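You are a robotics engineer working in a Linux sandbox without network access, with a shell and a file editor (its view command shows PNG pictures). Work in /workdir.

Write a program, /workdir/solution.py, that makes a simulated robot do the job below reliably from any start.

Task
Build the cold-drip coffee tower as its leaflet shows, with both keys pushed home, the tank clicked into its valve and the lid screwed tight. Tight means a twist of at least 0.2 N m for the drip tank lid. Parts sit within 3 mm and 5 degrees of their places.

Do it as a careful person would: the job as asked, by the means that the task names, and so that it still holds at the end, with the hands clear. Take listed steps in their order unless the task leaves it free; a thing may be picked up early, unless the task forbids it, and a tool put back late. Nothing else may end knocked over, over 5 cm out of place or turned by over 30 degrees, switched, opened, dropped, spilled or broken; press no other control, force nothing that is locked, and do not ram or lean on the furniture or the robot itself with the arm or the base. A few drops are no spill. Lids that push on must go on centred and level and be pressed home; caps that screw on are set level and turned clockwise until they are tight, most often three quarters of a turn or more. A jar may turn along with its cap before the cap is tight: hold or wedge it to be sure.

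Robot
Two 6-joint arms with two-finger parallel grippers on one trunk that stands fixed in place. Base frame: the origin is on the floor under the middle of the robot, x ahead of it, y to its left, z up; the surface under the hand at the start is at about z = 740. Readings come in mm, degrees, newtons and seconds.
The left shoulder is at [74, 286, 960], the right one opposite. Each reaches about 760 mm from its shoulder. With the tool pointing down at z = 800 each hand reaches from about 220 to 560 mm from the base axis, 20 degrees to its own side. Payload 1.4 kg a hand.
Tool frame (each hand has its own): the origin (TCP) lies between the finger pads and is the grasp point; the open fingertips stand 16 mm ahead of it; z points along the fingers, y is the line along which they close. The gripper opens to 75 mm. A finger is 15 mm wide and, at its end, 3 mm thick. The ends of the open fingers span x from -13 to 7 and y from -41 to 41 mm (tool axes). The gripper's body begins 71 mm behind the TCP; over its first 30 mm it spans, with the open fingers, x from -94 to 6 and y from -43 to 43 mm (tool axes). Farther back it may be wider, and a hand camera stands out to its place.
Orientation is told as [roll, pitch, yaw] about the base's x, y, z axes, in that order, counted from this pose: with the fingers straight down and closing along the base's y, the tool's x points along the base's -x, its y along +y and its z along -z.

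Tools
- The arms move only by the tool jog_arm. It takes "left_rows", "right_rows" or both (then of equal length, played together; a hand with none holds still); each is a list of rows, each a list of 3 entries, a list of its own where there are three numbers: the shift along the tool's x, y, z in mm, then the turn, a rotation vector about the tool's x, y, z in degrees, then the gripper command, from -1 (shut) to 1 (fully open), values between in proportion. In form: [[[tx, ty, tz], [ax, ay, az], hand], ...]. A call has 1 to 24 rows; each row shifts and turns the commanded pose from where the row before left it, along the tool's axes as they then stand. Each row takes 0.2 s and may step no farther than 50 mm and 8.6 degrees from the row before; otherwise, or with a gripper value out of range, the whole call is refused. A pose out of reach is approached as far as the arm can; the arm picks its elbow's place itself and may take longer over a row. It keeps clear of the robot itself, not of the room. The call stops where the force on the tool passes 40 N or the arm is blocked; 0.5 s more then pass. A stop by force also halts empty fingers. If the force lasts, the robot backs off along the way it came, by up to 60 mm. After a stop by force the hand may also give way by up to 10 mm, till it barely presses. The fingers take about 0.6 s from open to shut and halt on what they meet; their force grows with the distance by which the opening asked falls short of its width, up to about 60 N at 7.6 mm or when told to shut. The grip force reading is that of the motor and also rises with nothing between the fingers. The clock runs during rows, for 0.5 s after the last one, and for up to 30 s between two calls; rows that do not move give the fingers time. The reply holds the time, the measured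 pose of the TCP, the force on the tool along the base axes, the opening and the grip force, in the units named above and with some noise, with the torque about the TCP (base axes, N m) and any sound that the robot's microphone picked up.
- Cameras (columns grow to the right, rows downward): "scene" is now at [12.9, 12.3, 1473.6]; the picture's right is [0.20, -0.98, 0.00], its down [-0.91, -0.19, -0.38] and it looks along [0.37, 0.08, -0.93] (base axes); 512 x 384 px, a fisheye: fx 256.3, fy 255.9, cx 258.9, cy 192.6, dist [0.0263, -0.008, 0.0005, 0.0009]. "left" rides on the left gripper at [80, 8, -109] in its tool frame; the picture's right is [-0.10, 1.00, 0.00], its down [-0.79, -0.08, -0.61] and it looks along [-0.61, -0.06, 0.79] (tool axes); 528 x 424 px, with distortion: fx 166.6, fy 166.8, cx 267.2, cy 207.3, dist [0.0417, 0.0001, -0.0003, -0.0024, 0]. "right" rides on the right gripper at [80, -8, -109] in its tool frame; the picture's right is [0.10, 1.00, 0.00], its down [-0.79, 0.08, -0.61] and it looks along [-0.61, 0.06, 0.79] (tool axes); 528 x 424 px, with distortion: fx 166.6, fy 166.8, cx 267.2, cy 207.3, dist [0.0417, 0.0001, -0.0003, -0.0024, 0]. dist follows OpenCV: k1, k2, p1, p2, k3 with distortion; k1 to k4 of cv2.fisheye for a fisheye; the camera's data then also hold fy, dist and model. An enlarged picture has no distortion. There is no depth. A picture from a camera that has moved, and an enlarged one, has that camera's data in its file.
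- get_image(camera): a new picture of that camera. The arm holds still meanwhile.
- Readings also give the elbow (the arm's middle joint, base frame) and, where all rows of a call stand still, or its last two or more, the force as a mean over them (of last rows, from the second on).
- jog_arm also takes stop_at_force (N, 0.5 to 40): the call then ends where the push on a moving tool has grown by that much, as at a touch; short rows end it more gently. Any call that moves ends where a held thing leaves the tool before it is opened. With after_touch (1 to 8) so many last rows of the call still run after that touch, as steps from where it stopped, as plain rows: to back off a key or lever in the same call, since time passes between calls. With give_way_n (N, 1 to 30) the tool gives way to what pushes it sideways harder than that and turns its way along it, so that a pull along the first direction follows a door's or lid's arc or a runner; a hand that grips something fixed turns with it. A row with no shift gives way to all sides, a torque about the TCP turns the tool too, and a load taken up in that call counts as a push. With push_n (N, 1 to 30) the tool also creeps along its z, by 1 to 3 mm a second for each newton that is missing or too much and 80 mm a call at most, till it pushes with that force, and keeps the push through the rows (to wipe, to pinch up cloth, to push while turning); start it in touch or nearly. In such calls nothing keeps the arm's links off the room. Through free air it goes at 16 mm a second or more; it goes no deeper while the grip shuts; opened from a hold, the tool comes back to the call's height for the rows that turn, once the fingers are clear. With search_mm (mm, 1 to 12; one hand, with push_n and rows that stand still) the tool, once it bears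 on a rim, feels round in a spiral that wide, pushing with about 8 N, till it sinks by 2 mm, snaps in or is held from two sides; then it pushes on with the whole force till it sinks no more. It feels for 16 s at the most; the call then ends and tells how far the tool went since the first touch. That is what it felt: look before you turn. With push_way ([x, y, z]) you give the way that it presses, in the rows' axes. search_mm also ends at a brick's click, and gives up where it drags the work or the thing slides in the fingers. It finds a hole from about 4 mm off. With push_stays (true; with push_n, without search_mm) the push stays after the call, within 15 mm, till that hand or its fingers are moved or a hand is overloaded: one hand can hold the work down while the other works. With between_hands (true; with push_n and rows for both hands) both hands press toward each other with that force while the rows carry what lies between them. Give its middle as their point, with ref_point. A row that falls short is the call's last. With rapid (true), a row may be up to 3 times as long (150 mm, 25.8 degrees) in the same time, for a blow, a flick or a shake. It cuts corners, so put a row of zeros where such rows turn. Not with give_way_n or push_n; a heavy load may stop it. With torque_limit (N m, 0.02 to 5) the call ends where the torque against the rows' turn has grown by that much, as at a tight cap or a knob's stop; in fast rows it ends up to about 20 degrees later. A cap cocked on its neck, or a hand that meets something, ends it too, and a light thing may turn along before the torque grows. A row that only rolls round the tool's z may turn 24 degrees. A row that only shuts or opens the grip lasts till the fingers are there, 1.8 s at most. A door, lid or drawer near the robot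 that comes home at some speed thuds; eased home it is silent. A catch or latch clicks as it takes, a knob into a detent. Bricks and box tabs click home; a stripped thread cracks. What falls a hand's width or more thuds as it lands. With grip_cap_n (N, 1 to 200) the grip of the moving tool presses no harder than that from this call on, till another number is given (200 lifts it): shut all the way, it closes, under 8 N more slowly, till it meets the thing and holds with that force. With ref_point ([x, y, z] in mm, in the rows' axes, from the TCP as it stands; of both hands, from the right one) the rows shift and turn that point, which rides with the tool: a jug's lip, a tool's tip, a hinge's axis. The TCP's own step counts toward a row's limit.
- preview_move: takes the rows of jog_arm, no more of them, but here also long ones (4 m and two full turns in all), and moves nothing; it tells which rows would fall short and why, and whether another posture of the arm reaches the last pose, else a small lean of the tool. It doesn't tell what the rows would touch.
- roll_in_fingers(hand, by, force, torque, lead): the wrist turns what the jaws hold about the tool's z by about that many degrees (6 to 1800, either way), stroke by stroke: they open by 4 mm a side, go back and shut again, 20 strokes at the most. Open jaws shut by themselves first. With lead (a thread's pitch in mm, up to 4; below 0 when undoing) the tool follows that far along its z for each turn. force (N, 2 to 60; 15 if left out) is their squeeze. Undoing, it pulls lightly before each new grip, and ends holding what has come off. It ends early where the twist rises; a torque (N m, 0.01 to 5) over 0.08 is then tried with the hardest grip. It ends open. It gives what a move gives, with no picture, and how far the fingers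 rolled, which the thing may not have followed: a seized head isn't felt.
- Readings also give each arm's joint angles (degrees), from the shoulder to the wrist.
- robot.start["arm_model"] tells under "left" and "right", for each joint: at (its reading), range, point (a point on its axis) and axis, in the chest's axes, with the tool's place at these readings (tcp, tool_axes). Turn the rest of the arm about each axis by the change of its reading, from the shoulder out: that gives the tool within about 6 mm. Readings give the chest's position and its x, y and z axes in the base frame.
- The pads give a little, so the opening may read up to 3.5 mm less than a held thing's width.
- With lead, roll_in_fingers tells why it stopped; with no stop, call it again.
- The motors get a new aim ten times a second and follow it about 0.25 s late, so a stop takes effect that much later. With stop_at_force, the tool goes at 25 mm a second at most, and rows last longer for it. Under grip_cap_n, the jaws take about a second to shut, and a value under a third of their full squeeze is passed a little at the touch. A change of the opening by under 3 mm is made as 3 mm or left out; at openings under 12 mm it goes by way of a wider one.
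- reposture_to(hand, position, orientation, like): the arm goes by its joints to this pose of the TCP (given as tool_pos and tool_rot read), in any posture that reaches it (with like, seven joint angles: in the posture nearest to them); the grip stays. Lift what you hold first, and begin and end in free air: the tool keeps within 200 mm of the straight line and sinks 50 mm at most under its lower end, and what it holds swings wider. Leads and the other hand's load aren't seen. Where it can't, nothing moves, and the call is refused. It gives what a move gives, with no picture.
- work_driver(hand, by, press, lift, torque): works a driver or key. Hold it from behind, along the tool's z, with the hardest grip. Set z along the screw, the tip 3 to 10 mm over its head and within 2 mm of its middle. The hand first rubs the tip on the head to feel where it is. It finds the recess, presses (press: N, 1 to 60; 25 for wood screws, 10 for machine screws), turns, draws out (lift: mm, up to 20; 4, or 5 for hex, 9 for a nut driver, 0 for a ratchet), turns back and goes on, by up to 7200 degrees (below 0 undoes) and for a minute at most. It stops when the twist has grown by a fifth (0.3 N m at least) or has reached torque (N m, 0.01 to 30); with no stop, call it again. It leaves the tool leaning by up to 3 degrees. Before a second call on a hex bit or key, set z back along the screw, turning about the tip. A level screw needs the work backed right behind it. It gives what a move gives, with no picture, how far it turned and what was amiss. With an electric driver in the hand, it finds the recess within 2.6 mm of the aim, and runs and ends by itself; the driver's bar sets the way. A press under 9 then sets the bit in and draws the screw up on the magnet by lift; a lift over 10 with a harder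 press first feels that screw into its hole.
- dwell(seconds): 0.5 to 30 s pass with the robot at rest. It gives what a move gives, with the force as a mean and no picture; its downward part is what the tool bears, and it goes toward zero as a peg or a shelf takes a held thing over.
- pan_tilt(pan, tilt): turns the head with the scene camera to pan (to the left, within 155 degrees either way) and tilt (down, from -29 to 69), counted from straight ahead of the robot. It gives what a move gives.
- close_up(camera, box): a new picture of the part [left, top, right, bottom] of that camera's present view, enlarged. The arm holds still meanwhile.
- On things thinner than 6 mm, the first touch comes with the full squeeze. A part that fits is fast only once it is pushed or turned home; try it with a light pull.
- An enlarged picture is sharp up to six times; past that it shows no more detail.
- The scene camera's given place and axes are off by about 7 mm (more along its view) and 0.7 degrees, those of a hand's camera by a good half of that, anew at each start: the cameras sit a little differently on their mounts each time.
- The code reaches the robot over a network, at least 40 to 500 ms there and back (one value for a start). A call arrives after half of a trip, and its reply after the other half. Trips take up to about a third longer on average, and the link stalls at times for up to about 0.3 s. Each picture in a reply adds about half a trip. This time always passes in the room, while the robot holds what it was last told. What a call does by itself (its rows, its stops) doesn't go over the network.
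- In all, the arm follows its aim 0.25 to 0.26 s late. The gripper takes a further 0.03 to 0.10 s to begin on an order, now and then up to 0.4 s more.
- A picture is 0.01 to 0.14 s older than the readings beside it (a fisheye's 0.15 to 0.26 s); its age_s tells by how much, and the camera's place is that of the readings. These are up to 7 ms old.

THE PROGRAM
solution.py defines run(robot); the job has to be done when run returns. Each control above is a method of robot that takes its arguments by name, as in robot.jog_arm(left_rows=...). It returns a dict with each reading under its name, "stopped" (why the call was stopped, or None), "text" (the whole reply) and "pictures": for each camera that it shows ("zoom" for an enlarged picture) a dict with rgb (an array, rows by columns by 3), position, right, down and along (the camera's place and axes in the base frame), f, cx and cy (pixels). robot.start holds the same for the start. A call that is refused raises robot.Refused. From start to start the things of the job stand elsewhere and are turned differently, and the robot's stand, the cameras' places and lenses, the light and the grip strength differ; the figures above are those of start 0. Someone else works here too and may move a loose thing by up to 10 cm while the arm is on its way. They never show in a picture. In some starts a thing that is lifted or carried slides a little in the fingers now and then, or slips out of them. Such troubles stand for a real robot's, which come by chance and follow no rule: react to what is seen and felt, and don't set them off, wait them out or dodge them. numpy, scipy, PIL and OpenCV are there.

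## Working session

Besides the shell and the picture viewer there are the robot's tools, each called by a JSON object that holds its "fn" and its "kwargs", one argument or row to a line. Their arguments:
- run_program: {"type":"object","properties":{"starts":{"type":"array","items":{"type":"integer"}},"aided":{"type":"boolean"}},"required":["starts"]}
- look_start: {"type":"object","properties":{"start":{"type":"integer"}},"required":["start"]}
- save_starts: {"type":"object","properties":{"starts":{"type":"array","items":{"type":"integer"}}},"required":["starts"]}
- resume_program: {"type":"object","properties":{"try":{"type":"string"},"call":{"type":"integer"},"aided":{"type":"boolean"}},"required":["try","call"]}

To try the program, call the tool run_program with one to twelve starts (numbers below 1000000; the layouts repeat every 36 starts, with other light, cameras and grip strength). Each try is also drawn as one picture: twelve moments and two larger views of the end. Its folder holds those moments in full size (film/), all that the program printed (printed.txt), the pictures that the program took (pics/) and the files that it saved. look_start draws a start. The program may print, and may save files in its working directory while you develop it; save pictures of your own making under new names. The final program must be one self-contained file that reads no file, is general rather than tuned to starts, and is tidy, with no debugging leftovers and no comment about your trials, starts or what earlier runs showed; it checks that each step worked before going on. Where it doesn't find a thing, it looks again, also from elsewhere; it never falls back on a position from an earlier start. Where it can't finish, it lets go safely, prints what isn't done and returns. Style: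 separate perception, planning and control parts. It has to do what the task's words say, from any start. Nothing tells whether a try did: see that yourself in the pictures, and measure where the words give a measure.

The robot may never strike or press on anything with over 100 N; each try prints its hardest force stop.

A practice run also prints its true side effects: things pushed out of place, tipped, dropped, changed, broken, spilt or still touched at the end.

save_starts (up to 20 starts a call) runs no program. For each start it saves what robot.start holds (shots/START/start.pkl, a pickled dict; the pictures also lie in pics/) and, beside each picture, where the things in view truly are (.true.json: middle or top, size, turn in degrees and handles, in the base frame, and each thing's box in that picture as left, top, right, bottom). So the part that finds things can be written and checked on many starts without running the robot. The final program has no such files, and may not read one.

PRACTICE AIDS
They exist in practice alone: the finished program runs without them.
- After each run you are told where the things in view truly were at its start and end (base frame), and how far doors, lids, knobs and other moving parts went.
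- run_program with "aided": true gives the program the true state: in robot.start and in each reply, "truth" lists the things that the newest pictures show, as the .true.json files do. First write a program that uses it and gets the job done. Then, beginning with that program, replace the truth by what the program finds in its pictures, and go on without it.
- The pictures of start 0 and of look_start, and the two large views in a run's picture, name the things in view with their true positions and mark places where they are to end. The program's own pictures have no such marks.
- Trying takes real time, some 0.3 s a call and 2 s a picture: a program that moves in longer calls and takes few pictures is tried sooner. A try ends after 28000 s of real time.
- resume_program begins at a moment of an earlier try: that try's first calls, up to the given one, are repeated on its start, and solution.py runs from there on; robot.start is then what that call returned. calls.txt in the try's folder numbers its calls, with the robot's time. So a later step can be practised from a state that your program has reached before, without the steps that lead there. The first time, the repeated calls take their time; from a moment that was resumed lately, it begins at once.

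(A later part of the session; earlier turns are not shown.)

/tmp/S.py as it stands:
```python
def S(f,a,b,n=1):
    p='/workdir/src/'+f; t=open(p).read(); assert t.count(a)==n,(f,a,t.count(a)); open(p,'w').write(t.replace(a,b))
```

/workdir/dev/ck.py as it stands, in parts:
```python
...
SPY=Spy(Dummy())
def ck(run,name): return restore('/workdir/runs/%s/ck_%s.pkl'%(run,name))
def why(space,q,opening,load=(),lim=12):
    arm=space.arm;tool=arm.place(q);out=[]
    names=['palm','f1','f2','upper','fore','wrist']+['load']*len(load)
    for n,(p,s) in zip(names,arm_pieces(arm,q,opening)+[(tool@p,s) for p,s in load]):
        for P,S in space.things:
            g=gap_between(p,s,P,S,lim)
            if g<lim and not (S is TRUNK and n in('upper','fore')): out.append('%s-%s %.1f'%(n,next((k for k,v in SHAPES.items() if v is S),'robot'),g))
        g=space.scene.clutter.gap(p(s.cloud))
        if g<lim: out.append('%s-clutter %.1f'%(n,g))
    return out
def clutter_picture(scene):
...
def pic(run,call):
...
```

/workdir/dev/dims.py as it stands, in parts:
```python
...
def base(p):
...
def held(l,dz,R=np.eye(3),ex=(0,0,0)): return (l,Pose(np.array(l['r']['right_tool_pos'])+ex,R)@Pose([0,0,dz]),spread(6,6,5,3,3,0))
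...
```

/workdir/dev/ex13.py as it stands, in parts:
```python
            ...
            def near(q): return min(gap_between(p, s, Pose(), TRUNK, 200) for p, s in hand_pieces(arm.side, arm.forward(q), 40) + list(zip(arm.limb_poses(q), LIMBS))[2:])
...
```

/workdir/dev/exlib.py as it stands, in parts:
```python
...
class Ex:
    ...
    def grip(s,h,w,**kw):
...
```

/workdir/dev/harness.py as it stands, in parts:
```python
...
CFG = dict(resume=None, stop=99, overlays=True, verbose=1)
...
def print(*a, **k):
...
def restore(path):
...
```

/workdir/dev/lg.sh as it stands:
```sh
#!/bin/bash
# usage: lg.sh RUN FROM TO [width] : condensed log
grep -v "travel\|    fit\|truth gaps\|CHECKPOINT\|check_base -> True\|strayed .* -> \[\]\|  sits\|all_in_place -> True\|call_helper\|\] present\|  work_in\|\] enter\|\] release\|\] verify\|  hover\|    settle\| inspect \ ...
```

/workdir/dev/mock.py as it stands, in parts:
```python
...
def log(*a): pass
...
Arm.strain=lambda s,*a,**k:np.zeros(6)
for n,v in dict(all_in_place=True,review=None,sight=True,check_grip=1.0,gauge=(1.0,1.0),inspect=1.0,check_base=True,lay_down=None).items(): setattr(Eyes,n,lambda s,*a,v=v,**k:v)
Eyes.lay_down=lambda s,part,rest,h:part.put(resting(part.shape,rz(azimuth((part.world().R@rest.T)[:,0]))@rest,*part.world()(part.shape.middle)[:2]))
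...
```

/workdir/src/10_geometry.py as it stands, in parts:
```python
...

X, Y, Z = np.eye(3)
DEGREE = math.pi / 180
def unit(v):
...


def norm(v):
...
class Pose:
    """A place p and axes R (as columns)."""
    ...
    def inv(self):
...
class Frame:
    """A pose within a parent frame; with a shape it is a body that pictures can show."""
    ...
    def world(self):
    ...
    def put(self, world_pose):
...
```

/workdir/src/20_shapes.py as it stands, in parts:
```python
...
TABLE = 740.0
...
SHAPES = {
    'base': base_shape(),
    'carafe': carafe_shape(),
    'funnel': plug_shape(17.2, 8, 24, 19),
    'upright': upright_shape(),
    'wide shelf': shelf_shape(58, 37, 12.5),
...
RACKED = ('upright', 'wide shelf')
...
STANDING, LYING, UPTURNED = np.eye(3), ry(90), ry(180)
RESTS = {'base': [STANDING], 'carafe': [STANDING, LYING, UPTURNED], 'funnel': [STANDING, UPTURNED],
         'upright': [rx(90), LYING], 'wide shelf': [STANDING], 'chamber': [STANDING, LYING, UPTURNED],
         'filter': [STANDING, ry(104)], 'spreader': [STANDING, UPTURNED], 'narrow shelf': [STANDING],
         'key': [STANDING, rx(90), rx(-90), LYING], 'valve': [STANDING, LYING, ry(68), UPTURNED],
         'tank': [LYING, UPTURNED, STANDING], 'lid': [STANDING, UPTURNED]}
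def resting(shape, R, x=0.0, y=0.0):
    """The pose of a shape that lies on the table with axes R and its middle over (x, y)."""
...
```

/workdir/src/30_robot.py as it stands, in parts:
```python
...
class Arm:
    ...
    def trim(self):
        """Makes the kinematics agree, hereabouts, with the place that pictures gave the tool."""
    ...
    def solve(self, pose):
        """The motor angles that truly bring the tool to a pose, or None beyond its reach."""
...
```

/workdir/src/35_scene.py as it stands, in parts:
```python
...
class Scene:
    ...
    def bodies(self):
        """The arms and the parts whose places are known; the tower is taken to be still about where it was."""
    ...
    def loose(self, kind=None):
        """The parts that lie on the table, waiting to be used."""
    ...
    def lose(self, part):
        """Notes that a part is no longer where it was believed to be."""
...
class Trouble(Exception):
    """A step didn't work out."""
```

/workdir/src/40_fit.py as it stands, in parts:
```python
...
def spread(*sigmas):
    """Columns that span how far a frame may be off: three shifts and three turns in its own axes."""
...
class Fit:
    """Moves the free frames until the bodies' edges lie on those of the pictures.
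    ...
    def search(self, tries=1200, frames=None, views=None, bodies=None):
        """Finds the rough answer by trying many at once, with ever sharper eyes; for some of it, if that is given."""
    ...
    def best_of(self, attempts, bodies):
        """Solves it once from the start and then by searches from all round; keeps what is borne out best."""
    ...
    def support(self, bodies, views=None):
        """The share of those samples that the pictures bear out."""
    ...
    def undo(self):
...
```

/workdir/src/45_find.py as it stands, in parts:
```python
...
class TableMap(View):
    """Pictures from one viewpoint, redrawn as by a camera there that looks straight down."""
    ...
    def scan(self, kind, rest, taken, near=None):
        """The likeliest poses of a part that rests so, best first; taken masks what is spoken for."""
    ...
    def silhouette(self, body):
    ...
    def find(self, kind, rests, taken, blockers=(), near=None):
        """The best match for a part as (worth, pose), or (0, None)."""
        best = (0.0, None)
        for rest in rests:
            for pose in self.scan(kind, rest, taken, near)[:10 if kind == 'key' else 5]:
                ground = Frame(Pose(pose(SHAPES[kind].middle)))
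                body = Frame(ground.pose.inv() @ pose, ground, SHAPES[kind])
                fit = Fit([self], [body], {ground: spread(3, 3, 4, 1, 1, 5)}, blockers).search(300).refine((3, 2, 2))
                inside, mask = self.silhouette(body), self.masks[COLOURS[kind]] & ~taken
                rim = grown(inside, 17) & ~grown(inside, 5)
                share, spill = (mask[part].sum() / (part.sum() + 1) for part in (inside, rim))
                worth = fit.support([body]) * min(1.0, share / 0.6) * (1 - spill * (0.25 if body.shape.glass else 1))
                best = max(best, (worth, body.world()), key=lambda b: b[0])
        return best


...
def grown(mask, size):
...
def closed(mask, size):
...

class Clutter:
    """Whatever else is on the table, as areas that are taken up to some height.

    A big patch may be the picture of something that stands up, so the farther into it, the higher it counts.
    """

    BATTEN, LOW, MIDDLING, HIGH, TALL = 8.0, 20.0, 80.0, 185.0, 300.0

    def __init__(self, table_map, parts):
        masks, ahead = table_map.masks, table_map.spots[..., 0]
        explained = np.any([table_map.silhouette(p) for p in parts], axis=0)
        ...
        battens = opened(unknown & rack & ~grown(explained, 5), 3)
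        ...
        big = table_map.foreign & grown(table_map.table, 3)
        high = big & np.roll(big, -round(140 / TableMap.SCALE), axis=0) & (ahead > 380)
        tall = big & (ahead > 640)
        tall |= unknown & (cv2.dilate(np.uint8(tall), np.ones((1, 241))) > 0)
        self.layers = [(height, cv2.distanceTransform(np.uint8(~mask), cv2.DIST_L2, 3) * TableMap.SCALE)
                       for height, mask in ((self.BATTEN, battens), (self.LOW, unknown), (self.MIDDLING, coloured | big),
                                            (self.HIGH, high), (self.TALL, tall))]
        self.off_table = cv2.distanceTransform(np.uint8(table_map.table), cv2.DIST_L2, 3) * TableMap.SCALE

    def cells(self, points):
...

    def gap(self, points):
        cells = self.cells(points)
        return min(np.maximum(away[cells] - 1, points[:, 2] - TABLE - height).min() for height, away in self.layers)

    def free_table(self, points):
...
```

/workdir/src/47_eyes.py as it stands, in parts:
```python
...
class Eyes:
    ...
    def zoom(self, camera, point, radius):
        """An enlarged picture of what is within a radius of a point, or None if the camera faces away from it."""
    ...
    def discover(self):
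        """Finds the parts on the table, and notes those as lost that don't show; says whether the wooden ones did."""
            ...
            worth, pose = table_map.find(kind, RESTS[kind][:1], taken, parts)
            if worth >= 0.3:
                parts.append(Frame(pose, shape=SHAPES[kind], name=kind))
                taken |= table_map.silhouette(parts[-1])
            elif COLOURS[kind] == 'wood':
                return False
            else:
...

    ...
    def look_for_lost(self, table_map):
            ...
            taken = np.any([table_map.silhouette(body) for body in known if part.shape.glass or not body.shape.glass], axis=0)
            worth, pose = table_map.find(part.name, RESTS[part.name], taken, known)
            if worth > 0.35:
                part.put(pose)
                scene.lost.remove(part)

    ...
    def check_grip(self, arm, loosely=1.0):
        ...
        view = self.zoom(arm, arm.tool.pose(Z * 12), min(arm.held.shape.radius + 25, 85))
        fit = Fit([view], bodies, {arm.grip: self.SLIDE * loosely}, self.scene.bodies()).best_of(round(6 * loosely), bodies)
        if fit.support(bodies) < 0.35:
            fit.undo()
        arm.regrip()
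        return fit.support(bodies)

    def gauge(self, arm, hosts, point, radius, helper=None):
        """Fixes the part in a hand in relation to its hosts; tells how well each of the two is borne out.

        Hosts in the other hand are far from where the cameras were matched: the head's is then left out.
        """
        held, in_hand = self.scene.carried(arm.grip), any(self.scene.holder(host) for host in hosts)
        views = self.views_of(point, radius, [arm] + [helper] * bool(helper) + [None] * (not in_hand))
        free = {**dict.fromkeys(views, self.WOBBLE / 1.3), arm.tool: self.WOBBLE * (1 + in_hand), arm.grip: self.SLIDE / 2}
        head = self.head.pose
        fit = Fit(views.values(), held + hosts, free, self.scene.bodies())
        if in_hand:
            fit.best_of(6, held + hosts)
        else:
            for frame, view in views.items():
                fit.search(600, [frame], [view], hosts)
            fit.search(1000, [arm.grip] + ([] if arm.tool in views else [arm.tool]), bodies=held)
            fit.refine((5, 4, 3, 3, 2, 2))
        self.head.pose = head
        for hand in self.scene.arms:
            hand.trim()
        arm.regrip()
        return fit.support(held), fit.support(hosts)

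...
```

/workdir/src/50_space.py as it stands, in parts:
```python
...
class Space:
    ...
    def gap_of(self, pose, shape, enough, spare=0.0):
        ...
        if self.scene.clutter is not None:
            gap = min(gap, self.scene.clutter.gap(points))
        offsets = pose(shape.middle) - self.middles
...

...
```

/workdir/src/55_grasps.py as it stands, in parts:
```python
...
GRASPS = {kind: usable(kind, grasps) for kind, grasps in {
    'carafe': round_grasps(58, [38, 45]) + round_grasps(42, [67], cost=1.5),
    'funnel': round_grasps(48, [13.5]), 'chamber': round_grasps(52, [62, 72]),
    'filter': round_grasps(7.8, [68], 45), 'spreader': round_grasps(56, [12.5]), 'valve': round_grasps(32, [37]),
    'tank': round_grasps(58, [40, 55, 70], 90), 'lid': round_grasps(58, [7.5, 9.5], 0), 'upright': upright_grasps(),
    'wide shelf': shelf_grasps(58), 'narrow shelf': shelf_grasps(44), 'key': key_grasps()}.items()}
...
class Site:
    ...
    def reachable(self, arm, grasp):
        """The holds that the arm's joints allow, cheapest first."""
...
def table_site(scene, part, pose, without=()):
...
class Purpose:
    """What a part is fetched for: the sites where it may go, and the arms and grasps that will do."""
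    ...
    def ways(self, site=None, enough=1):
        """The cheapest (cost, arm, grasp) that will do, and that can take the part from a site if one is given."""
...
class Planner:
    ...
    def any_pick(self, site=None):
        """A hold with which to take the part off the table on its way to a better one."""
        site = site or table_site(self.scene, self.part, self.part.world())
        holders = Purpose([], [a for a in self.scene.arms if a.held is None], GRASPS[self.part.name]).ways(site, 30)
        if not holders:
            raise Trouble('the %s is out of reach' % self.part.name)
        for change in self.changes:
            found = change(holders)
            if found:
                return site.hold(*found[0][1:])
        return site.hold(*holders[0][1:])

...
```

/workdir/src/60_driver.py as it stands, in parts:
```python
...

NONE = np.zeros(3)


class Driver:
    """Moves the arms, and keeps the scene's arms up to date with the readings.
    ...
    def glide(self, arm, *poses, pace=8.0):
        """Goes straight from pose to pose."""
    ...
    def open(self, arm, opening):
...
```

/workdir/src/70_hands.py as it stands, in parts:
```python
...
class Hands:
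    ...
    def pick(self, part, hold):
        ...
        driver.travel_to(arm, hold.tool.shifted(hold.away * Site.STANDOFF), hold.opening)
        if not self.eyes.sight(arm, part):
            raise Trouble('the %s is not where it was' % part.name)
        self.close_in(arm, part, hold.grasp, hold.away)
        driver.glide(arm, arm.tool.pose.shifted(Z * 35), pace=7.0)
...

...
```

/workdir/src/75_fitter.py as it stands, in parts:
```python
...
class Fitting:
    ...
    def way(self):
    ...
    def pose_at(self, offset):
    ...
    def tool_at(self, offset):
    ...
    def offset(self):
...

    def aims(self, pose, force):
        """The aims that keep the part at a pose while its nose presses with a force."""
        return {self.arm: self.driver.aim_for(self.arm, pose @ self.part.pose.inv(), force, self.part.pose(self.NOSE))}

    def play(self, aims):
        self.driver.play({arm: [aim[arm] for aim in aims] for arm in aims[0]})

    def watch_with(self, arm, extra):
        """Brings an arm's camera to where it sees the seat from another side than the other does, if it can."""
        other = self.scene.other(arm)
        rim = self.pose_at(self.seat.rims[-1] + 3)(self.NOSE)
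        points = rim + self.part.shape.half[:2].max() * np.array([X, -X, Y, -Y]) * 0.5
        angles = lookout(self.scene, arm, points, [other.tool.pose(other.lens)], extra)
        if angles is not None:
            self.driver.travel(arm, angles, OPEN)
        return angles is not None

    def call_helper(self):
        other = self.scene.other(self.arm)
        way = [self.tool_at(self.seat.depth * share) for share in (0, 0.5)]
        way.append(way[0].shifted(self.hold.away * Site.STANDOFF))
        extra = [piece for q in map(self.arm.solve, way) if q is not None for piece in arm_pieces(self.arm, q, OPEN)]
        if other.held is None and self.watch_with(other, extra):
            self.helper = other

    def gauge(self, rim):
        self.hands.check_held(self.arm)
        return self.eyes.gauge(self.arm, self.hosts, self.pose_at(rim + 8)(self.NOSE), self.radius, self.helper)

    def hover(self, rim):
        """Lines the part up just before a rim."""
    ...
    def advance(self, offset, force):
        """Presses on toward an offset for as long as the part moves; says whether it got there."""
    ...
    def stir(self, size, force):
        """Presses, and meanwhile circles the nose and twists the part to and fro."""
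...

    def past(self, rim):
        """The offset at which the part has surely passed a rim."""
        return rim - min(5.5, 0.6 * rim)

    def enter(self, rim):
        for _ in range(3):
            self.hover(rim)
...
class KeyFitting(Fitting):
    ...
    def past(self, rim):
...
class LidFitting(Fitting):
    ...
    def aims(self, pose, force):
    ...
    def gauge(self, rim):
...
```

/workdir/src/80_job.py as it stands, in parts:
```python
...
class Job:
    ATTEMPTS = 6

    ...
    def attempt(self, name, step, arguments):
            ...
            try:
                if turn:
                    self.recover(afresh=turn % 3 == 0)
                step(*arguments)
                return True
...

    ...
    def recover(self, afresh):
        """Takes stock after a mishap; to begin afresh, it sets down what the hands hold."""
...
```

View /tmp/m.png

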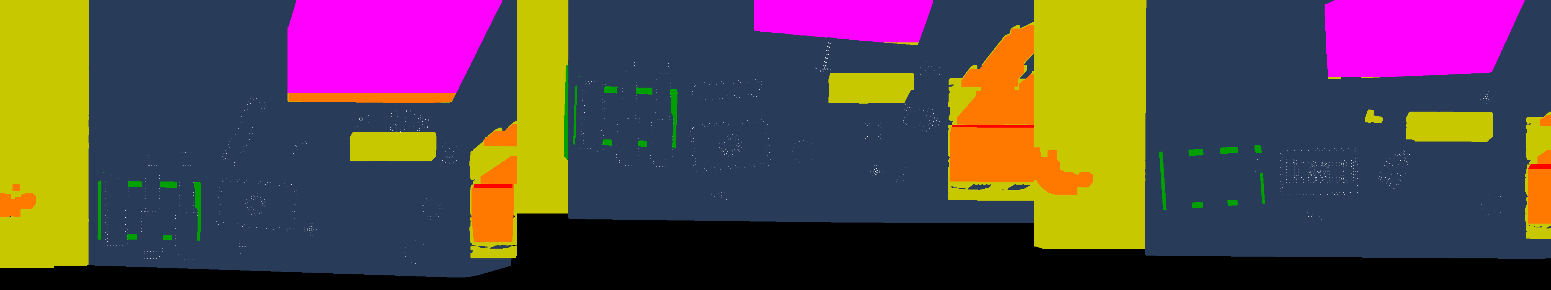

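```bash
cd /workdir; python3 - <<'E'
import cv2,glob,numpy as np
fs=[sorted(glob.glob('runs/027_start22/fits/%s*'%k))[-1] for k in ('0475','0482','0486')]
ims=[cv2.imread(f) for f in fs]
ims=[cv2.resize(ims[0],(512,512)),ims[1][:,520:1040],ims[2][:,:1040]]
M=np.hstack(ims); cv2.imwrite('/tmp/m.png',cv2.resize(M,(1600,int(M.shape[0]*1600/M.shape[1]))))
E
grep -n "strayed\|review\|discover" runs/027_start27/log.txt | head -5 | cut -c1-90; sed -n '/    def map_table/,/    def discover/p' src/47_eyes.py | grep -v '^\s*$'; sed -n '/^class TableMap/,/    def find(/p' src/45_find.py | grep -v '^\s*$'
cat > /tmp/t5.py <<'E'
exec(open('/workdir/dev/ck.py').read())
import collections
job=ck('027_start25','04')['job']; sc=job.scene
part=job.part('tank'); site=table_site(sc,part,part.pose); C=collections.Counter()
for g in GRASPS['tank']:
    for h in site.reachable(sc.right,g):
        C[tuple(sorted(set(w.split(' -')[0].rstrip(' .0123456789') for w in why(site.spaces[sc.right],sc.right.solve(h.tool),65,lim=2))))]+=1
print(C.most_common(6))
job=ck('027_start27','04')['job']; sc=job.scene
part=job.part('filter'); part.put(resting(part.shape,STANDING,719,-140)); site=table_site(sc,part,part.pose)
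print(len(Purpose([],sc.arms,GRASPS['filter']).ways(site,5)), sum(len(site.reachable(sc.right,g)) for g in GRASPS['filter']))
E
OMP_NUM_THREADS=1 timeout 200 python3 /tmp/t5.py
```

```text
4:[18] discover -> True (48.1s) 
42:[57]  strayed [View,View] -> [carafe,chamber] (0.1s) 
45:[66]  strayed [TableMap] -> [filter,carafe,chamber] (0.1s) 
47:[66] review -> None (16.5s) 
86:[105]  strayed [View,View] -> [] (0.1s) 
    def map_table(self, camera=None):
        tiles = itertools.product((310, 630), (460, 160, -140, -460))
        return TableMap([view for view in (self.zoom(camera, np.array([x, y, 750.0]), 185) for x, y in tiles) if view])
    def discover(self):
class TableMap(View):
    """Pictures from one viewpoint, redrawn as by a camera there that looks straight down."""
    SCALE = 0.9
    FAR, NEAR, LEFT, RIGHT = 880.0, 130.0, 660.0, -680.0
    def __init__(self, views):
        self.views, self.eye = views, views[0].camera.world().p
        ys, xs = np.meshgrid(np.arange(self.LEFT, self.RIGHT, -self.SCALE), np.arange(self.FAR, self.NEAR, -self.SCALE))
        self.spots = np.dstack([xs, ys, np.full_like(xs, TABLE)])
        total, weight = np.zeros(self.spots.shape, np.float32), np.zeros(xs.shape, np.float32)
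        for view in views:
            at = np.float32(view.project(self.spots))
            share = np.clip(np.minimum(at, view.size - 1 - at).min(2) / 20, 0, 1).astype(np.float32) * view.f ** 2
            share *= view.camera.world().local(self.spots)[..., 2] > 25
            tile = np.float32(cv2.remap(view.rgb, at[..., 0], at[..., 1], cv2.INTER_LINEAR)) + 1
            both = (share > 0) & (weight > 0)
            if both.sum() > 500:
                tile *= np.median(total[both] / weight[both, None] / tile[both], axis=0)
            total += tile * share[..., None]
            weight += share
        self.covered = weight > 0
        rgb = total / np.maximum(weight, 1e-6)[..., None]
        blue = (rgb[..., 2] > 1.3 * rgb[..., 0]) & (rgb[..., 2] > 70)
        if blue.sum() > 500:
            rgb *= TABLE_COLOUR / np.median(rgb[blue], axis=0)
        picture = {'rgb': np.uint8(rgb.clip(0, 255)), 'f': (self.eye[2] - TABLE) / self.SCALE,
                   'cx': (self.LEFT - self.eye[1]) / self.SCALE, 'cy': (self.FAR - self.eye[0]) / self.SCALE}
        super().__init__(picture, Frame(Pose(self.eye, np.c_[-Y, -X, -Z])))
        self.masks = self.sort_colours()
        self.table, self.foreign = self.outline()
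    def sort_colours(self):
        red, green, blue = cv2.split(np.log(cv2.GaussianBlur(np.float32(self.rgb), (0, 0), 1.2) + 4))
        warmth, tint, light = red - blue, green - (red + blue) / 2, np.exp(green)
        masks = {'wood': (warmth > 0.05) & (warmth < 1.1) & (np.abs(tint) < 0.2) & (light < 160),
                 'red': (warmth > 0.5) & (tint < -0.2),
                 'brass': (warmth > 0.4) & (tint > 0.25),
                 'black': (warmth < 0.05) & (light < 72),
                 'pale': (np.abs(warmth) < 0.42) & (light > 125),
                 'blue': (warmth < -0.6) & (light > 60)}
        masks['steel'] = masks['black'] | (np.abs(warmth + 0.25) < 0.3)
        plain, teal = np.float32(masks['blue']), green - blue
        usual = cv2.blur(teal * plain, (151, 151)) / np.maximum(cv2.blur(plain, (151, 151)), 1e-3)
        masks['glass'] = closed((teal > np.minimum(usual + 0.03, -0.2)) & (light > 60), 11)
        return {name: mask & self.covered for name, mask in masks.items()}
    def outline(self):
        """Masks of the table top and of the big pale things on it."""
        table, foreign = np.zeros((2, *self.covered.shape), np.uint8)
        patches = [c for c in outlines(opened(self.masks['blue'], 21)) if cv2.contourArea(c) > 8000]
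        if patches:
            cv2.fillConvexPoly(table, cv2.convexHull(np.vstack(patches)), 1)
        _, labels = cv2.connectedComponents(np.uint8(~closed(self.masks['pale'], 7) & self.covered))
        enclosed = labels != np.bincount(labels[self.masks['blue']], minlength=1).argmax()
        for contour in outlines(opened(closed(enclosed & self.covered, 15), 81)):
            if np.ptp(contour, axis=0).max() * self.SCALE > 120:
                cv2.fillConvexPoly(foreign, cv2.convexHull(contour), 1)
        return table > 0, foreign > 0
    def lookup(self, image, pixels):
        at = np.rint(pixels).astype(int)
        return image[at[..., 1].clip(0, self.size[1] - 1), at[..., 0].clip(0, self.size[0] - 1)]
    def scan(self, kind, rest, taken, near=None):
        """The likeliest poses of a part that rests so, best first; taken masks what is spoken for."""
        shape = SHAPES[kind]
        mask = self.masks[COLOURS[kind]] & ~taken
        pitch = 4.0 if shape.radius > 80 else 2.5
        upright_round = shape.round and abs(rest[2, 2]) > 0.99
        span = 180 if COLOURS[kind] == 'wood' and kind != 'upright' else 360
        yaws = [0.0] if upright_round else np.arange(0, span, 4.0 if shape.radius > 80 else 10.0)
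        spots = self.spots[::round(pitch / self.SCALE), ::round(pitch / self.SCALE)].reshape(-1, 3)
        spots = spots[self.lookup(self.table & ~self.foreign, self.project(spots))]
        if near is not None:
            spots = spots[np.linalg.norm(spots[:, :2] - near[0][:2], axis=1) < near[1]]
        size = max(3, round(np.sort(np.ptp(shape.corners, axis=0))[1] / self.SCALE / 1.5))
        middles = spots + Z * (resting(shape, rest)(shape.middle)[2] - TABLE)
        density = self.lookup(cv2.blur(np.float32(mask), (size, size)), self.project(middles))
        if kind == 'key':
            density *= self.lookup(cv2.blur(np.float32(mask), (61, 61)), self.project(middles)) < 0.45
        spots = spots[density > 0.3]
        cells = np.round(spots[:, 0] / 90) * 100 + np.round(spots[:, 1] / 90)
        found, core = [], shape.core()
        for cell, yaw in itertools.product(np.unique(cells), yaws):
            here = spots[cells == cell]
            pose = resting(shape, rz(yaw) @ rest, *here[0, :2])
            shifts = here - here[0]
            share = self.lookup(mask, self.slid(pose(core), shifts)).mean(1)
            shifts, share = shifts[share > 0.55], share[share > 0.55]
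            if len(shifts):
                score = self.likeness(shape, pose, shifts, 0.7 * pitch / self.SCALE) * np.minimum(share, 0.8)
                found.append((score.max(), pose.shifted(shifts[score.argmax()])))
        best = []
        for _, pose in sorted(found, key=lambda f: -f[0])[:60]:
            if all(np.abs(pose(core) - other(core)).max() > 12 for other in best):
                best.append(pose)
        return best
    def slid(self, points, shifts):
        """The pixels of points for each of many shifts along the table."""
        return self.project(points) - shifts[:, None, 1::-1] * (self.f / (self.eye[2] - points[:, 2:]))
    def likeness(self, shape, pose, shifts, blur):
        points, tangents, _ = shape.edges(pose.local(self.eye))
        every = max(1, len(points) // 90)
        points, tangents = pose(points[::every]), tangents[::every] @ pose.R.T
        along = self.project(points + tangents) - self.project(points)
        facing = np.round(np.arctan2(along[:, 0], -along[:, 1]) / np.pi * self.DIRECTIONS).astype(int)
        at = np.rint(self.slid(points, shifts)).astype(int).clip(0, self.size - 1)
        far = self.distances()[facing % self.DIRECTIONS, at[..., 1], at[..., 0]]
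        return (1 / (1 + (far / blur) ** 2)).mean(1)
    def silhouette(self, body):
        mask = np.zeros(self.covered.shape, np.uint8)
        for solid in body.shape.solids:
            if body.world()(solid.corners)[:, 2].max() < self.eye[2] - 40:
                hull = cv2.convexHull(np.int32(self.project(body.world()(solid.corners)).clip(-4000, 4000)))
                cv2.fillConvexPoly(mask, hull, 1)
        return mask > 0
    def find(self, kind, rests, taken, blockers=(), near=None):
[(('f1-clutter',), 76), (('f1-clutter', 'f2-clutter', 'palm-clutter', 'palm-filter', 'wrist-clutter'), 54), (('f1-clutter', 'f2-clutter', 'wrist-clutter'), 51), (('f2-clutter',), 37), (('f2-chamber', 'f2-clutter', 'palm-chamber'), 28), (('f1-clutter', 'f2-clutter', 'palm-clutter', 'wrist-clutter'), 17)]
5 65
```

View /tmp/m.png

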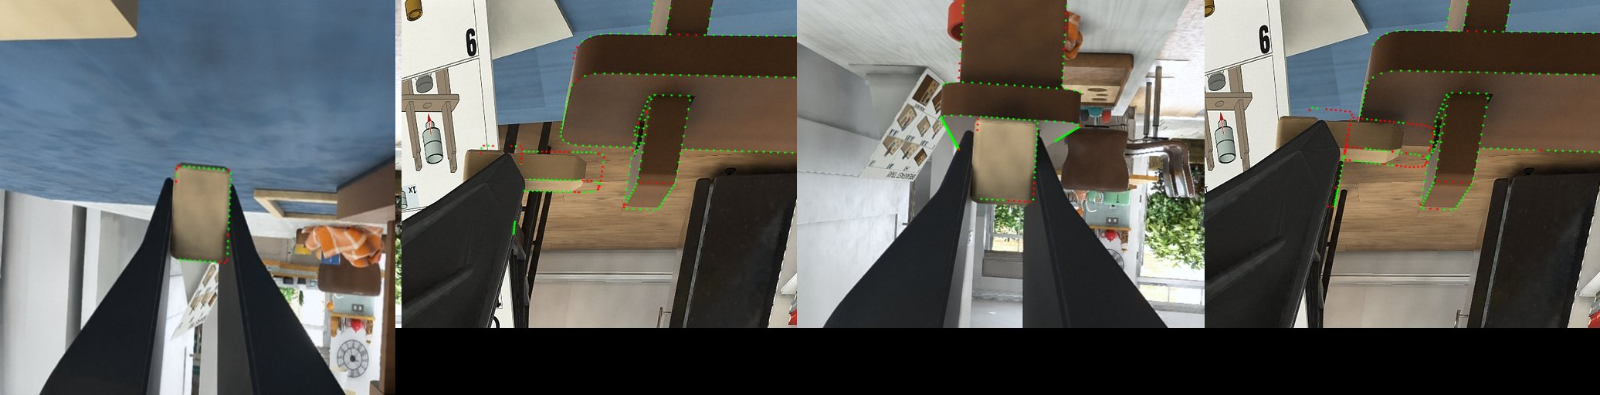

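```bash
cd /workdir; cp -r src /tmp/src_bak3; grep -n "SLIDE\b.*=\|WOBBLE.*=\|FINDING_ORDER =" -A1 src/47_eyes.py | head -8 | cut -c1-150; sed -n '/    def lose/,/^    def [a-z_]*(s/p' src/35_scene.py | head -8;  grep -n "self.blamed\|self.parts, self.lost" src/35_scene.py | head -3; grep -n "def regrip" -A8 src/30_robot.py; dev/lg.sh 027_start23 11 12 120 | grep -v "check_grip\|sight\|close_in\|stopover\|look_for\|review" | head -8; grep -B3 "a pose is out of reach" runs/027_start26/log.txt | head -5 | cut -c1-130; grep -h -B3 "fingers missed" runs/027_start21/log.txt runs/026_start1/log.txt | grep "shut\|settle\|close_in" | cut -c1-130
```

```text
24:    FINDING_ORDER = ['base', 'upright', 'upright', 'wide shelf', 'narrow shelf', 'spreader', 'valve', 'lid', 'funnel',
25-                     'filter', 'tank', 'carafe', 'chamber', 'key', 'key']
26:    WOBBLE = spread(2, 2, 2, 0.35, 0.35, 0.35)
27:    SLIDE = spread(4, 0.5, 4, 1.5, 6, 1.5)
28-    ASKEW = spread(2, 2, 2.5, 2, 2, 2)
    def lose(self, part):
        """Notes that a part is no longer where it was believed to be."""
        part.attach(None)
        if part not in self.lost:
            self.lost.append(part)

    def blame(self, part, arm, tool):
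60:        self.parts, self.lost, self.base, self.clutter = [], [], None, None
98:    def regrip(self):
99-        """Moves what a fit has learnt of the grip into the pose of the held part."""
100-        self.held.pose, self.grip.pose = self.grip.pose @ self.held.pose, Pose()
101-
102-    def trim(self):
103-        """Makes the kinematics agree, hereabouts, with the place that pictures gave the tool."""
104-        self.stand = self.tool.pose @ self.place(self.q, self.lag).inv() @ self.stand
105-
106-    def untrim(self):
[412] ===== 11 seating the narrow shelf
[419] handover [[7.95,left,Grasp],[7.99,left,Grasp]] -> [[7.99,left,Grasp],[50.7 27.3 77.4 55.4 95.2 47.6],Grasp] 
[419] pick -> Hold(left t42 w26@[77.2 -3.5 18.4] c2.0 o34) 
[423] shut left 60 -> 24.2 60.6
[425] pick narrow shelf Hold(left t42 w26@[77.2 -3.5 18.4] c2.0 o34) openings 24.2 75.0
[425] handover [[0.00,left,Grasp]] -> [[0.00,left,Grasp],[50.7 27.3 77.5 55.4 95.2 47.7],Grasp] 
[429] hand_over narrow shelf left [50.7 27.3 77.5 55.4 95.2 47.7] Grasp TROUBLE there is no free way for the right arm
[429] fetch narrow shelf Purpose TROUBLE there is no free way for the right arm
[695]   travel right [-66.1  11.8  91.6  76.7  90.   -6.1] None -> None (10.6s) 
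[697]   travel left [ 56.9  73.7  24.5  79.2  87.7 -90. ] 75.00 -> None (13.8s) 
[698]   sight left lid -> True (0.7s) 
[698]    close_in left lid Grasp [-0. -0.  1.] TROUBLE a pose is out of reach
[698]   pick lid Hold(left t0 w58@[ 0.  0. 17.] c3.4 o75) TROUBLE a pose is out of reach
[140]    settle left P[678.8 188.3 757. ] [ 0.  0. 10.] -> 0.71 (1.0s) 
[141]     shut left 60 -> 0.0 38.3
[143]    close_in left narrow shelf Grasp [-0.5 -0.5  0.7] TROUBLE the fingers missed the narrow shelf
[143] PRINT fetching what the tower would shut in: the fingers missed the narrow shelf
[441]    settle left P[600.  126.4 757.2] [ 0.  0. 10.] -> 10.63 (9.8s) 
[443]    close_in left narrow shelf Grasp [-0.   0.5  0.9] TROUBLE the fingers missed the narrow shelf
```

```bash
cd /workdir; cat > /tmp/e.py <<'E'
exec(open('/tmp/S.py').read())
# clutter
S('45_find.py',"""        high = big & np.roll(big, -round(140 / TableMap.SCALE), axis=0) & (ahead > 380)
""","""        bulky = closed(coloured | big, 31) & grown(table_map.table, 3)
        high = bulky & np.roll(bulky, -round(140 / TableMap.SCALE), axis=0) & (ahead > 380)
""")
S('45_find.py',"""        self.layers = [(height, cv2.distanceTransform(np.uint8(~mask), cv2.DIST_L2, 3) * TableMap.SCALE)
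                       for height, mask in ((self.BATTEN, battens), (self.LOW, unknown), (self.MIDDLING, coloured | big),
                                            (self.HIGH, high), (self.TALL, tall))]
        self.off_table = cv2.distanceTransform(np.uint8(table_map.table), cv2.DIST_L2, 3) * TableMap.SCALE
""","""        self.layers = [(height, depths(~mask) - depths(mask)) for height, mask in (
            (self.BATTEN, battens), (self.LOW, unknown), (self.MIDDLING, coloured | big), (self.HIGH, high),
            (self.TALL, tall))]
        self.off_table = depths(table_map.table)
""")
S('45_find.py',"""class Clutter:
""","""def depths(mask):
    \"\"\"How far each spot of a table map lies inside a mask.\"\"\"
    return cv2.distanceTransform(np.uint8(mask), cv2.DIST_L2, 3) * TableMap.SCALE


class Clutter:
""")
S('45_find.py',"""    def gap(self, points):
        cells = self.cells(points)
        return min(np.maximum(away[cells] - 1, points[:, 2] - TABLE - height).min() for height, away in self.layers)
""","""    def gap(self, points, leeway=0.0):
        \"\"\"The least gap at these points; the outlines of higher things count as that much smaller than they look.\"\"\"
        cells, heights = self.cells(points), points[:, 2] - TABLE
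        return min(np.maximum(np.maximum(away[cells] + leeway * (1 if height > self.LOW else 0.3), 0) - 1,
                              heights - height).min() for height, away in self.layers)
""")
S('50_space.py',"self.scene.clutter.gap(points))","self.scene.clutter.gap(points, self.scene.leeway))")
S('35_scene.py',"        self.parts, self.lost, self.base, self.clutter = [], [], None, None\n","        self.parts, self.lost, self.base, self.clutter = [], [], None, None\n        self.doubts, self.leeway = [], 0.0\n")
S('35_scene.py',"""    def blame(self, part, arm, tool):""","""    def doubt(self, part):
        \"\"\"Notes that what was taken for a part may have been something else.\"\"\"
        self.doubts.append((part.name, part.world()(part.shape.middle)))
        self.lose(part)

    def blame(self, part, arm, tool):""")
# finder
S('45_find.py',"""    def find(self, kind, rests, taken, blockers=(), near=None):
        \"\"\"The best match for a part as (worth, pose), or (0, None).\"\"\"
        best = (0.0, None)
""","""    def find(self, kind, rests, taken, blockers=(), near=None, doubted=()):
        \"\"\"The best match for a part as (worth, pose), or (0, None).

        The first way to rest is preferred, and so are matches away from the doubted places.
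        \"\"\"
        best = (0.0, 0.0, None)
""")
S('45_find.py',"""                best = max(best, (worth, body.world()), key=lambda b: b[0])
        return best
""","""                doubts = sum(norm(body.world()(body.shape.middle) - place) < 14 for place in doubted)
                rank = (worth + (worth > self.LEAST_WORTH)) * (1.0 if rest is rests[0] else 0.88) * 0.8 ** min(doubts, 2)
                best = max(best, (rank, worth, body.world()), key=lambda b: b[0])
        return best[1:]
""")
S('45_find.py',"    SCALE = 0.9\n","    SCALE, LEAST_WORTH = 0.9, 0.3\n")
S('47_eyes.py',"""            if worth >= 0.3:
                parts.append(Frame(pose, shape=SHAPES[kind], name=kind))
                taken |= table_map.silhouette(parts[-1])
""","""            if worth > table_map.LEAST_WORTH:
                parts.append(Frame(pose, shape=SHAPES[kind], name=kind))
                taken |= grown(table_map.silhouette(parts[-1]), 51 if kind in RACKED else 1)
""")
S('47_eyes.py',"""            worth, pose = table_map.find(part.name, RESTS[part.name], taken, known)
            if worth > 0.35:
""","""            doubted = [place for kind, place in scene.doubts if kind == part.name]
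            worth, pose = table_map.find(part.name, RESTS[part.name], taken, known, doubted=doubted)
            if worth > table_map.LEAST_WORTH:
""")
S('70_hands.py',"""        if not self.eyes.sight(arm, part):
            raise""","""        if not self.eyes.sight(arm, part):
            self.scene.doubt(part)
            raise""")
S('55_grasps.py',"""        holders = Purpose([], [a for a in self.scene.arms if a.held is None], GRASPS[self.part.name]).ways(site, 30)
        if not holders:
            raise Trouble('the %s is out of reach' % self.part.name)
""","""        holders = Purpose([], [a for a in self.scene.arms if a.held is None], GRASPS[self.part.name]).ways(site, 30)
        if not holders and self.scene.leeway < 12:
            self.scene.leeway += 4
            return self.any_pick()
        if not holders:
            self.scene.doubt(self.part)
            raise Trouble('the %s is out of reach' % self.part.name)
""")
S('80_job.py',"""                if turn:
                    self.recover(afresh=turn % 3 == 0)
""","""                self.scene.leeway = 0.0
                if turn:
                    self.recover(afresh=turn % 3 == 0)
""")
S('80_job.py',"ATTEMPTS = 6","ATTEMPTS = 8")
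# key in the fingers
S('47_eyes.py',"""        fit = Fit([view], bodies, {arm.grip: self.SLIDE * loosely}, self.scene.bodies()).best_of(round(6 * loosely), bodies)
        if fit.support(bodies) < 0.35:
            fit.undo()
        arm.regrip()
        return fit.support(bodies)
""","""        fit = Fit([view], bodies, {arm.grip: self.SLIDE * loosely}, self.scene.bodies())
        if fit.best_of(round(6 * loosely), bodies).support(bodies) < 0.35:
            fit.undo()
        self.regrip(arm)
        return fit.support(bodies)

    @staticmethod
    def regrip(arm):
        \"\"\"Takes over what a fit says of a grip. A key is too small for its distance from the lens to be trusted.\"\"\"
        middle = arm.held.pose(arm.held.shape.middle)
        sight = unit(middle - arm.lens)
        farther = (arm.grip.pose(middle) - middle) @ sight
        if arm.held.name == 'key' and farther > 0.5:
            arm.grip.pose = arm.grip.pose.shifted(-sight * (farther - 0.5))
        arm.regrip()

    def drift(self, arm, bodies, point, radius):
        \"\"\"How far bodies are from where they are believed to be, across the sight of a hand that looks at a point.\"\"\"
        view = self.zoom(arm, point, radius)
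        if view is None:
            return NONE
        shifted = Frame(Pose(point))
        copies = [Frame(shifted.pose.inv() @ body.world(), shifted, body.shape) for body in bodies]
        others = [body for body in self.scene.bodies() if body not in bodies]
        fit = Fit([view], copies, {shifted: spread(5, 5, 0.7, 1.2, 1.2, 0.5)}, others).best_of(8, copies)
        return shifted.pose.p - point if fit.support(copies) > 0.4 else NONE
""")
S('47_eyes.py',"""            hand.trim()
        arm.regrip()
""","""            hand.trim()
        self.regrip(arm)
""")
S('60_driver.py',"NONE = np.zeros(3)\n\n\n","")
S('75_fitter.py','''    def past(self, rim):
        return self.seat.short + 2

    def go_home(self):
        self.driver.glide(self.arm, self.tool_at(self.seat.short), pace=3.0)
''','''    def aims(self, pose, force):
        """The nose slides on the shelf, which sets its height."""
        return super().aims(pose, force - 0.5 * Z)

    def lean(self):
        """How far the tower has given way to the key."""
        if self.helper is None:
            return 0.0
        return float(self.way() @ self.eyes.drift(self.helper, self.hosts, self.pose_at(28)(self.NOSE), self.radius))

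    def enter(self, rim):
        for _ in range(3):
            self.hover(rim)
            for size in (0.0, 1.5, 3.0):
                if size:
                    self.stir(size, self.FORCE)
                self.advance(rim - 12, self.FORCE)
                if self.offset() + self.lean() < rim - 7:
                    return
            self.driver.glide(self.arm, self.tool_at(rim + 8), pace=4.0)
            self.gauge(rim)
        raise Trouble('the key does not go in')

    def go_home(self):
        if not self.advance(self.seat.short + 2, self.FORCE):
            self.stir(1.5, self.FORCE)
            self.advance(self.seat.short + 2, self.FORCE)
''')
E
python3 /tmp/e.py; grep -n "^X, Y, Z\|^Z\b" src/10_geometry.py; sed -i 's/^X, Y, Z = np.eye(3)$/X, Y, Z = np.eye(3)\nNONE = np.zeros(3)/' src/10_geometry.py; grep -n "^NONE" src/*.py; sed -n '/    def best_of/,/return self/p' src/40_fit.py; grep -n "near" src/45_find.py src/47_eyes.py | cut -c1-140; grep -n "^RACKED" src/*.py
```

```text
6:X, Y, Z = np.eye(3)
src/10_geometry.py:7:NONE = np.zeros(3)
    def best_of(self, attempts, bodies):
        """Solves it once from the start and then by searches from all round; keeps what is borne out best."""
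        answers = []
        for turn in range(attempts):
            self.apply(0.8 * self.random.standard_normal(len(self.x)) * (turn > 1))
            (self.search(800) if turn else self).refine()
            answers.append((self.support(bodies) - 0.004 * self.x @ self.x, self.x, self.hits))
        _, x, self.hits = max(answers, key=lambda a: a[0])
        self.apply(x)
        return self
src/45_find.py:74:    def scan(self, kind, rest, taken, near=None):
src/45_find.py:84:        if near is not None:
src/45_find.py:85:            spots = spots[np.linalg.norm(spots[:, :2] - near[0][:2], axis=1) < near[1]]
src/45_find.py:131:    def find(self, kind, rests, taken, blockers=(), near=None, doubted=()):
src/45_find.py:138:            for pose in self.scan(kind, rest, taken, near)[:10 if kind == 'key' else 5]:
src/20_shapes.py:215:RACKED = ('upright', 'wide shelf')
```

```bash
cd /workdir; cat > /tmp/e.py <<'E'
exec(open('/tmp/S.py').read())
S('45_find.py',"def scan(self, kind, rest, taken, near=None):","def scan(self, kind, rest, taken):")
S('45_find.py',"""        if near is not None:
            spots = spots[np.linalg.norm(spots[:, :2] - near[0][:2], axis=1) < near[1]]
""","")
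S('45_find.py',"blockers=(), near=None, doubted=()","blockers, doubted=()")
S('45_find.py',"self.scan(kind, rest, taken, near)","self.scan(kind, rest, taken)")
t=open('/workdir/dev/mock.py').read().replace("check_base=True,","check_base=True,drift=NONE,"); open('/workdir/dev/mock.py','w').write(t)
t=open('/workdir/dev/ck.py').read().replace("def ck(run,name): return restore('/workdir/runs/%s/ck_%s.pkl'%(run,name))","""def ck(run,name):
    s=restore('/workdir/runs/%s/ck_%s.pkl'%(run,name)); sc=s['job'].scene
    for k,v in dict(doubts=[],leeway=0.0).items(): sc.__dict__.setdefault(k,v)
    return s
def feed(run,calls):
    it=iter(calls)
    class R:
        def close_up(s,**k): return dict(text='',pictures={'zoom':pic(run,next(it))})
    SPY.robot=R()
def zooms(run,a,b): return [int(l.split()[0]) for l in open('/workdir/runs/%s/calls.txt'%run) if 'close_up' in l and a<=int(l.split()[0])<=b]
"""); open('/workdir/dev/ck.py','w').write(t)
E
python3 /tmp/e.py; cat > /tmp/t6.py <<'E'
exec(open('/workdir/dev/ck.py').read())
import re,resource
CFG['overlays']=False
if sys.argv[1]=='a':
    s=ck('027_start22','12p'); f=s['fitting']; base=f.scene.base; p0=base.pose
    for d in (0,4,9,14):
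        base.pose=p0.shifted(-f.way()*d); feed('027_start22',[481]); print('lean',d,round(f.lean(),1))
ims=[]
for run in sys.argv[2:]:
    n=int(re.search(r'\[(\d+)\] discover',open('/workdir/runs/%s/log.txt'%run).read()).group(1))
    job=ck(run,'01')['job']; sc=job.scene; old=[(p.name,p.world()(p.shape.middle)) for p in sc.parts]
    zs=zooms(run,0,n)[:8]; feed(run,zs); job.eyes.level_head=lambda:None; job.eyes.lay_down=lambda p,h:None
    sc.head.pose=Pose() if False else sc.head.pose
    job.eyes.discover()
    print(run,'lost',[p.name for p in sc.lost],[(p.name,p.world()(p.shape.middle).round()) for p in sc.parts if min(norm(p.world()(p.shape.middle)-o) for k,o in old if k==p.name)>15],resource.getrusage(0).ru_maxrss//1000)
    for p in sc.parts:
        if p.name in RACKED: p.pose=p.pose.shifted(Z*8)
    for p in sc.loose():
        if p.name in ('tank','chamber','valve','filter'):
            sc.leeway=0
            while sc.leeway<=12 and not Purpose([],sc.arms,GRASPS[p.name]).ways(table_site(sc,p,p.pose)): sc.leeway+=4
            if sc.leeway: print('  leeway',p.name,sc.leeway)
    im=clutter_picture(sc); ims.append(cv2.resize(im,(int(im.shape[1]*200/im.shape[0]),200)))
cv2.imwrite('/tmp/m%s.png'%sys.argv[1],np.hstack(ims)[...,::-1])
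E
export OMP_NUM_THREADS=1; (timeout 250 python3 /tmp/t6.py a 027_start20 027_start22 > /tmp/o1 2>&1 &  timeout 250 python3 /tmp/t6.py b 027_start25 027_start27 > /tmp/o2 2>&1; wait); tail -12 /tmp/o1 /tmp/o2 | cut -c1-220; python3 -c "
import cv2,numpy as np; cv2.imwrite('/tmp/m.png',np.hstack([cv2.imread('/tmp/ma.png'),cv2.imread('/tmp/mb.png')]))"
```

```text
tail: option used in invalid context -- 1
[ WARN:0@0.006] global loadsave.cpp:275 findDecoder imread_('/tmp/ma.png'): can't open/read file: check file path/integrity
[ WARN:0@0.006] global loadsave.cpp:275 findDecoder imread_('/tmp/mb.png'): can't open/read file: check file path/integrity
Traceback (most recent call last):
  File "<string>", line 2, in <module>
    import cv2,numpy as np; cv2.imwrite('/tmp/m.png',np.hstack([cv2.imread('/tmp/ma.png'),cv2.imread('/tmp/mb.png')]))
                            ~~~~~~~~~~~^^^^^^^^^^^^^^^^^^^^^^^^^^^^^^^^^^^^^^^^^^^^^^^^^^^^^^^^^^^^^^^^^^^^^^^^^^^^^^^
cv2.error: OpenCV(4.12.0) :-1: error: (-5:Bad argument) in function 'imwrite'
> Overload resolution failed:
>  - img data type = object is not supported
>  - Expected Ptr<cv::UMat> for argument 'img'
```

View /tmp/m.png

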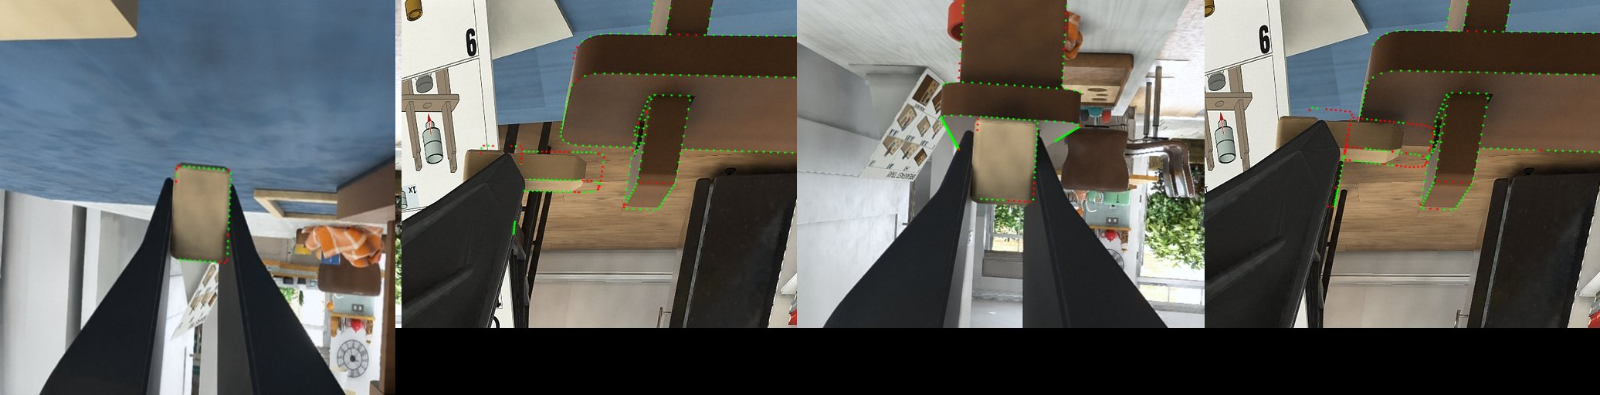

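```bash
cd /workdir; for f in /tmp/o1 /tmp/o2; do tail -n 9 $f | cut -c1-160; done; sed -n '/    def zoom/,/^    def [a-z_]*(s/p' src/47_eyes.py | head -22
```

```text
lean 0 0.3
lean 4 4.3
lean 9 9.3
lean 14 14.3
Traceback (most recent call last):
  File "/tmp/t6.py", line 13, in <module>
    sc.head.pose=Pose() if False else sc.head.pose
                                      ^^^^^^^
AttributeError: 'Scene' object has no attribute 'head'
Traceback (most recent call last):
  File "/tmp/t6.py", line 13, in <module>
    sc.head.pose=Pose() if False else sc.head.pose
                                      ^^^^^^^
AttributeError: 'Scene' object has no attribute 'head'
    def zoom(self, camera, point, radius):
        """An enlarged picture of what is within a radius of a point, or None if the camera faces away from it."""
        plain, frame = self.plain[camera], self.cameras[camera]
        middle = frame.world().local(point)
        pixels = raw_pixels(plain, middle + radius * np.array([X, -X, Y, -Y]))
        half = max(np.ptp(pixels, axis=0).max() / 2, 24)
        low, high = (np.clip(pixels.mean(0) + side * half, 0, plain['rgb'].shape[1::-1]).astype(int) for side in (-1, 1))
        if middle[2] < 30 or (high - low).min() < 0.7 * half:
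            return None
        reply = self.robot.close_up(camera=camera.name if camera else 'scene', box=[*low.tolist(), *high.tolist()])
        picture = reply['pictures']['zoom']
        if camera:
            frame = Frame(camera.reading.inv() @ camera_pose(picture), camera.mount)
        return View(picture, frame)

    def map_table(self, camera=None):
```

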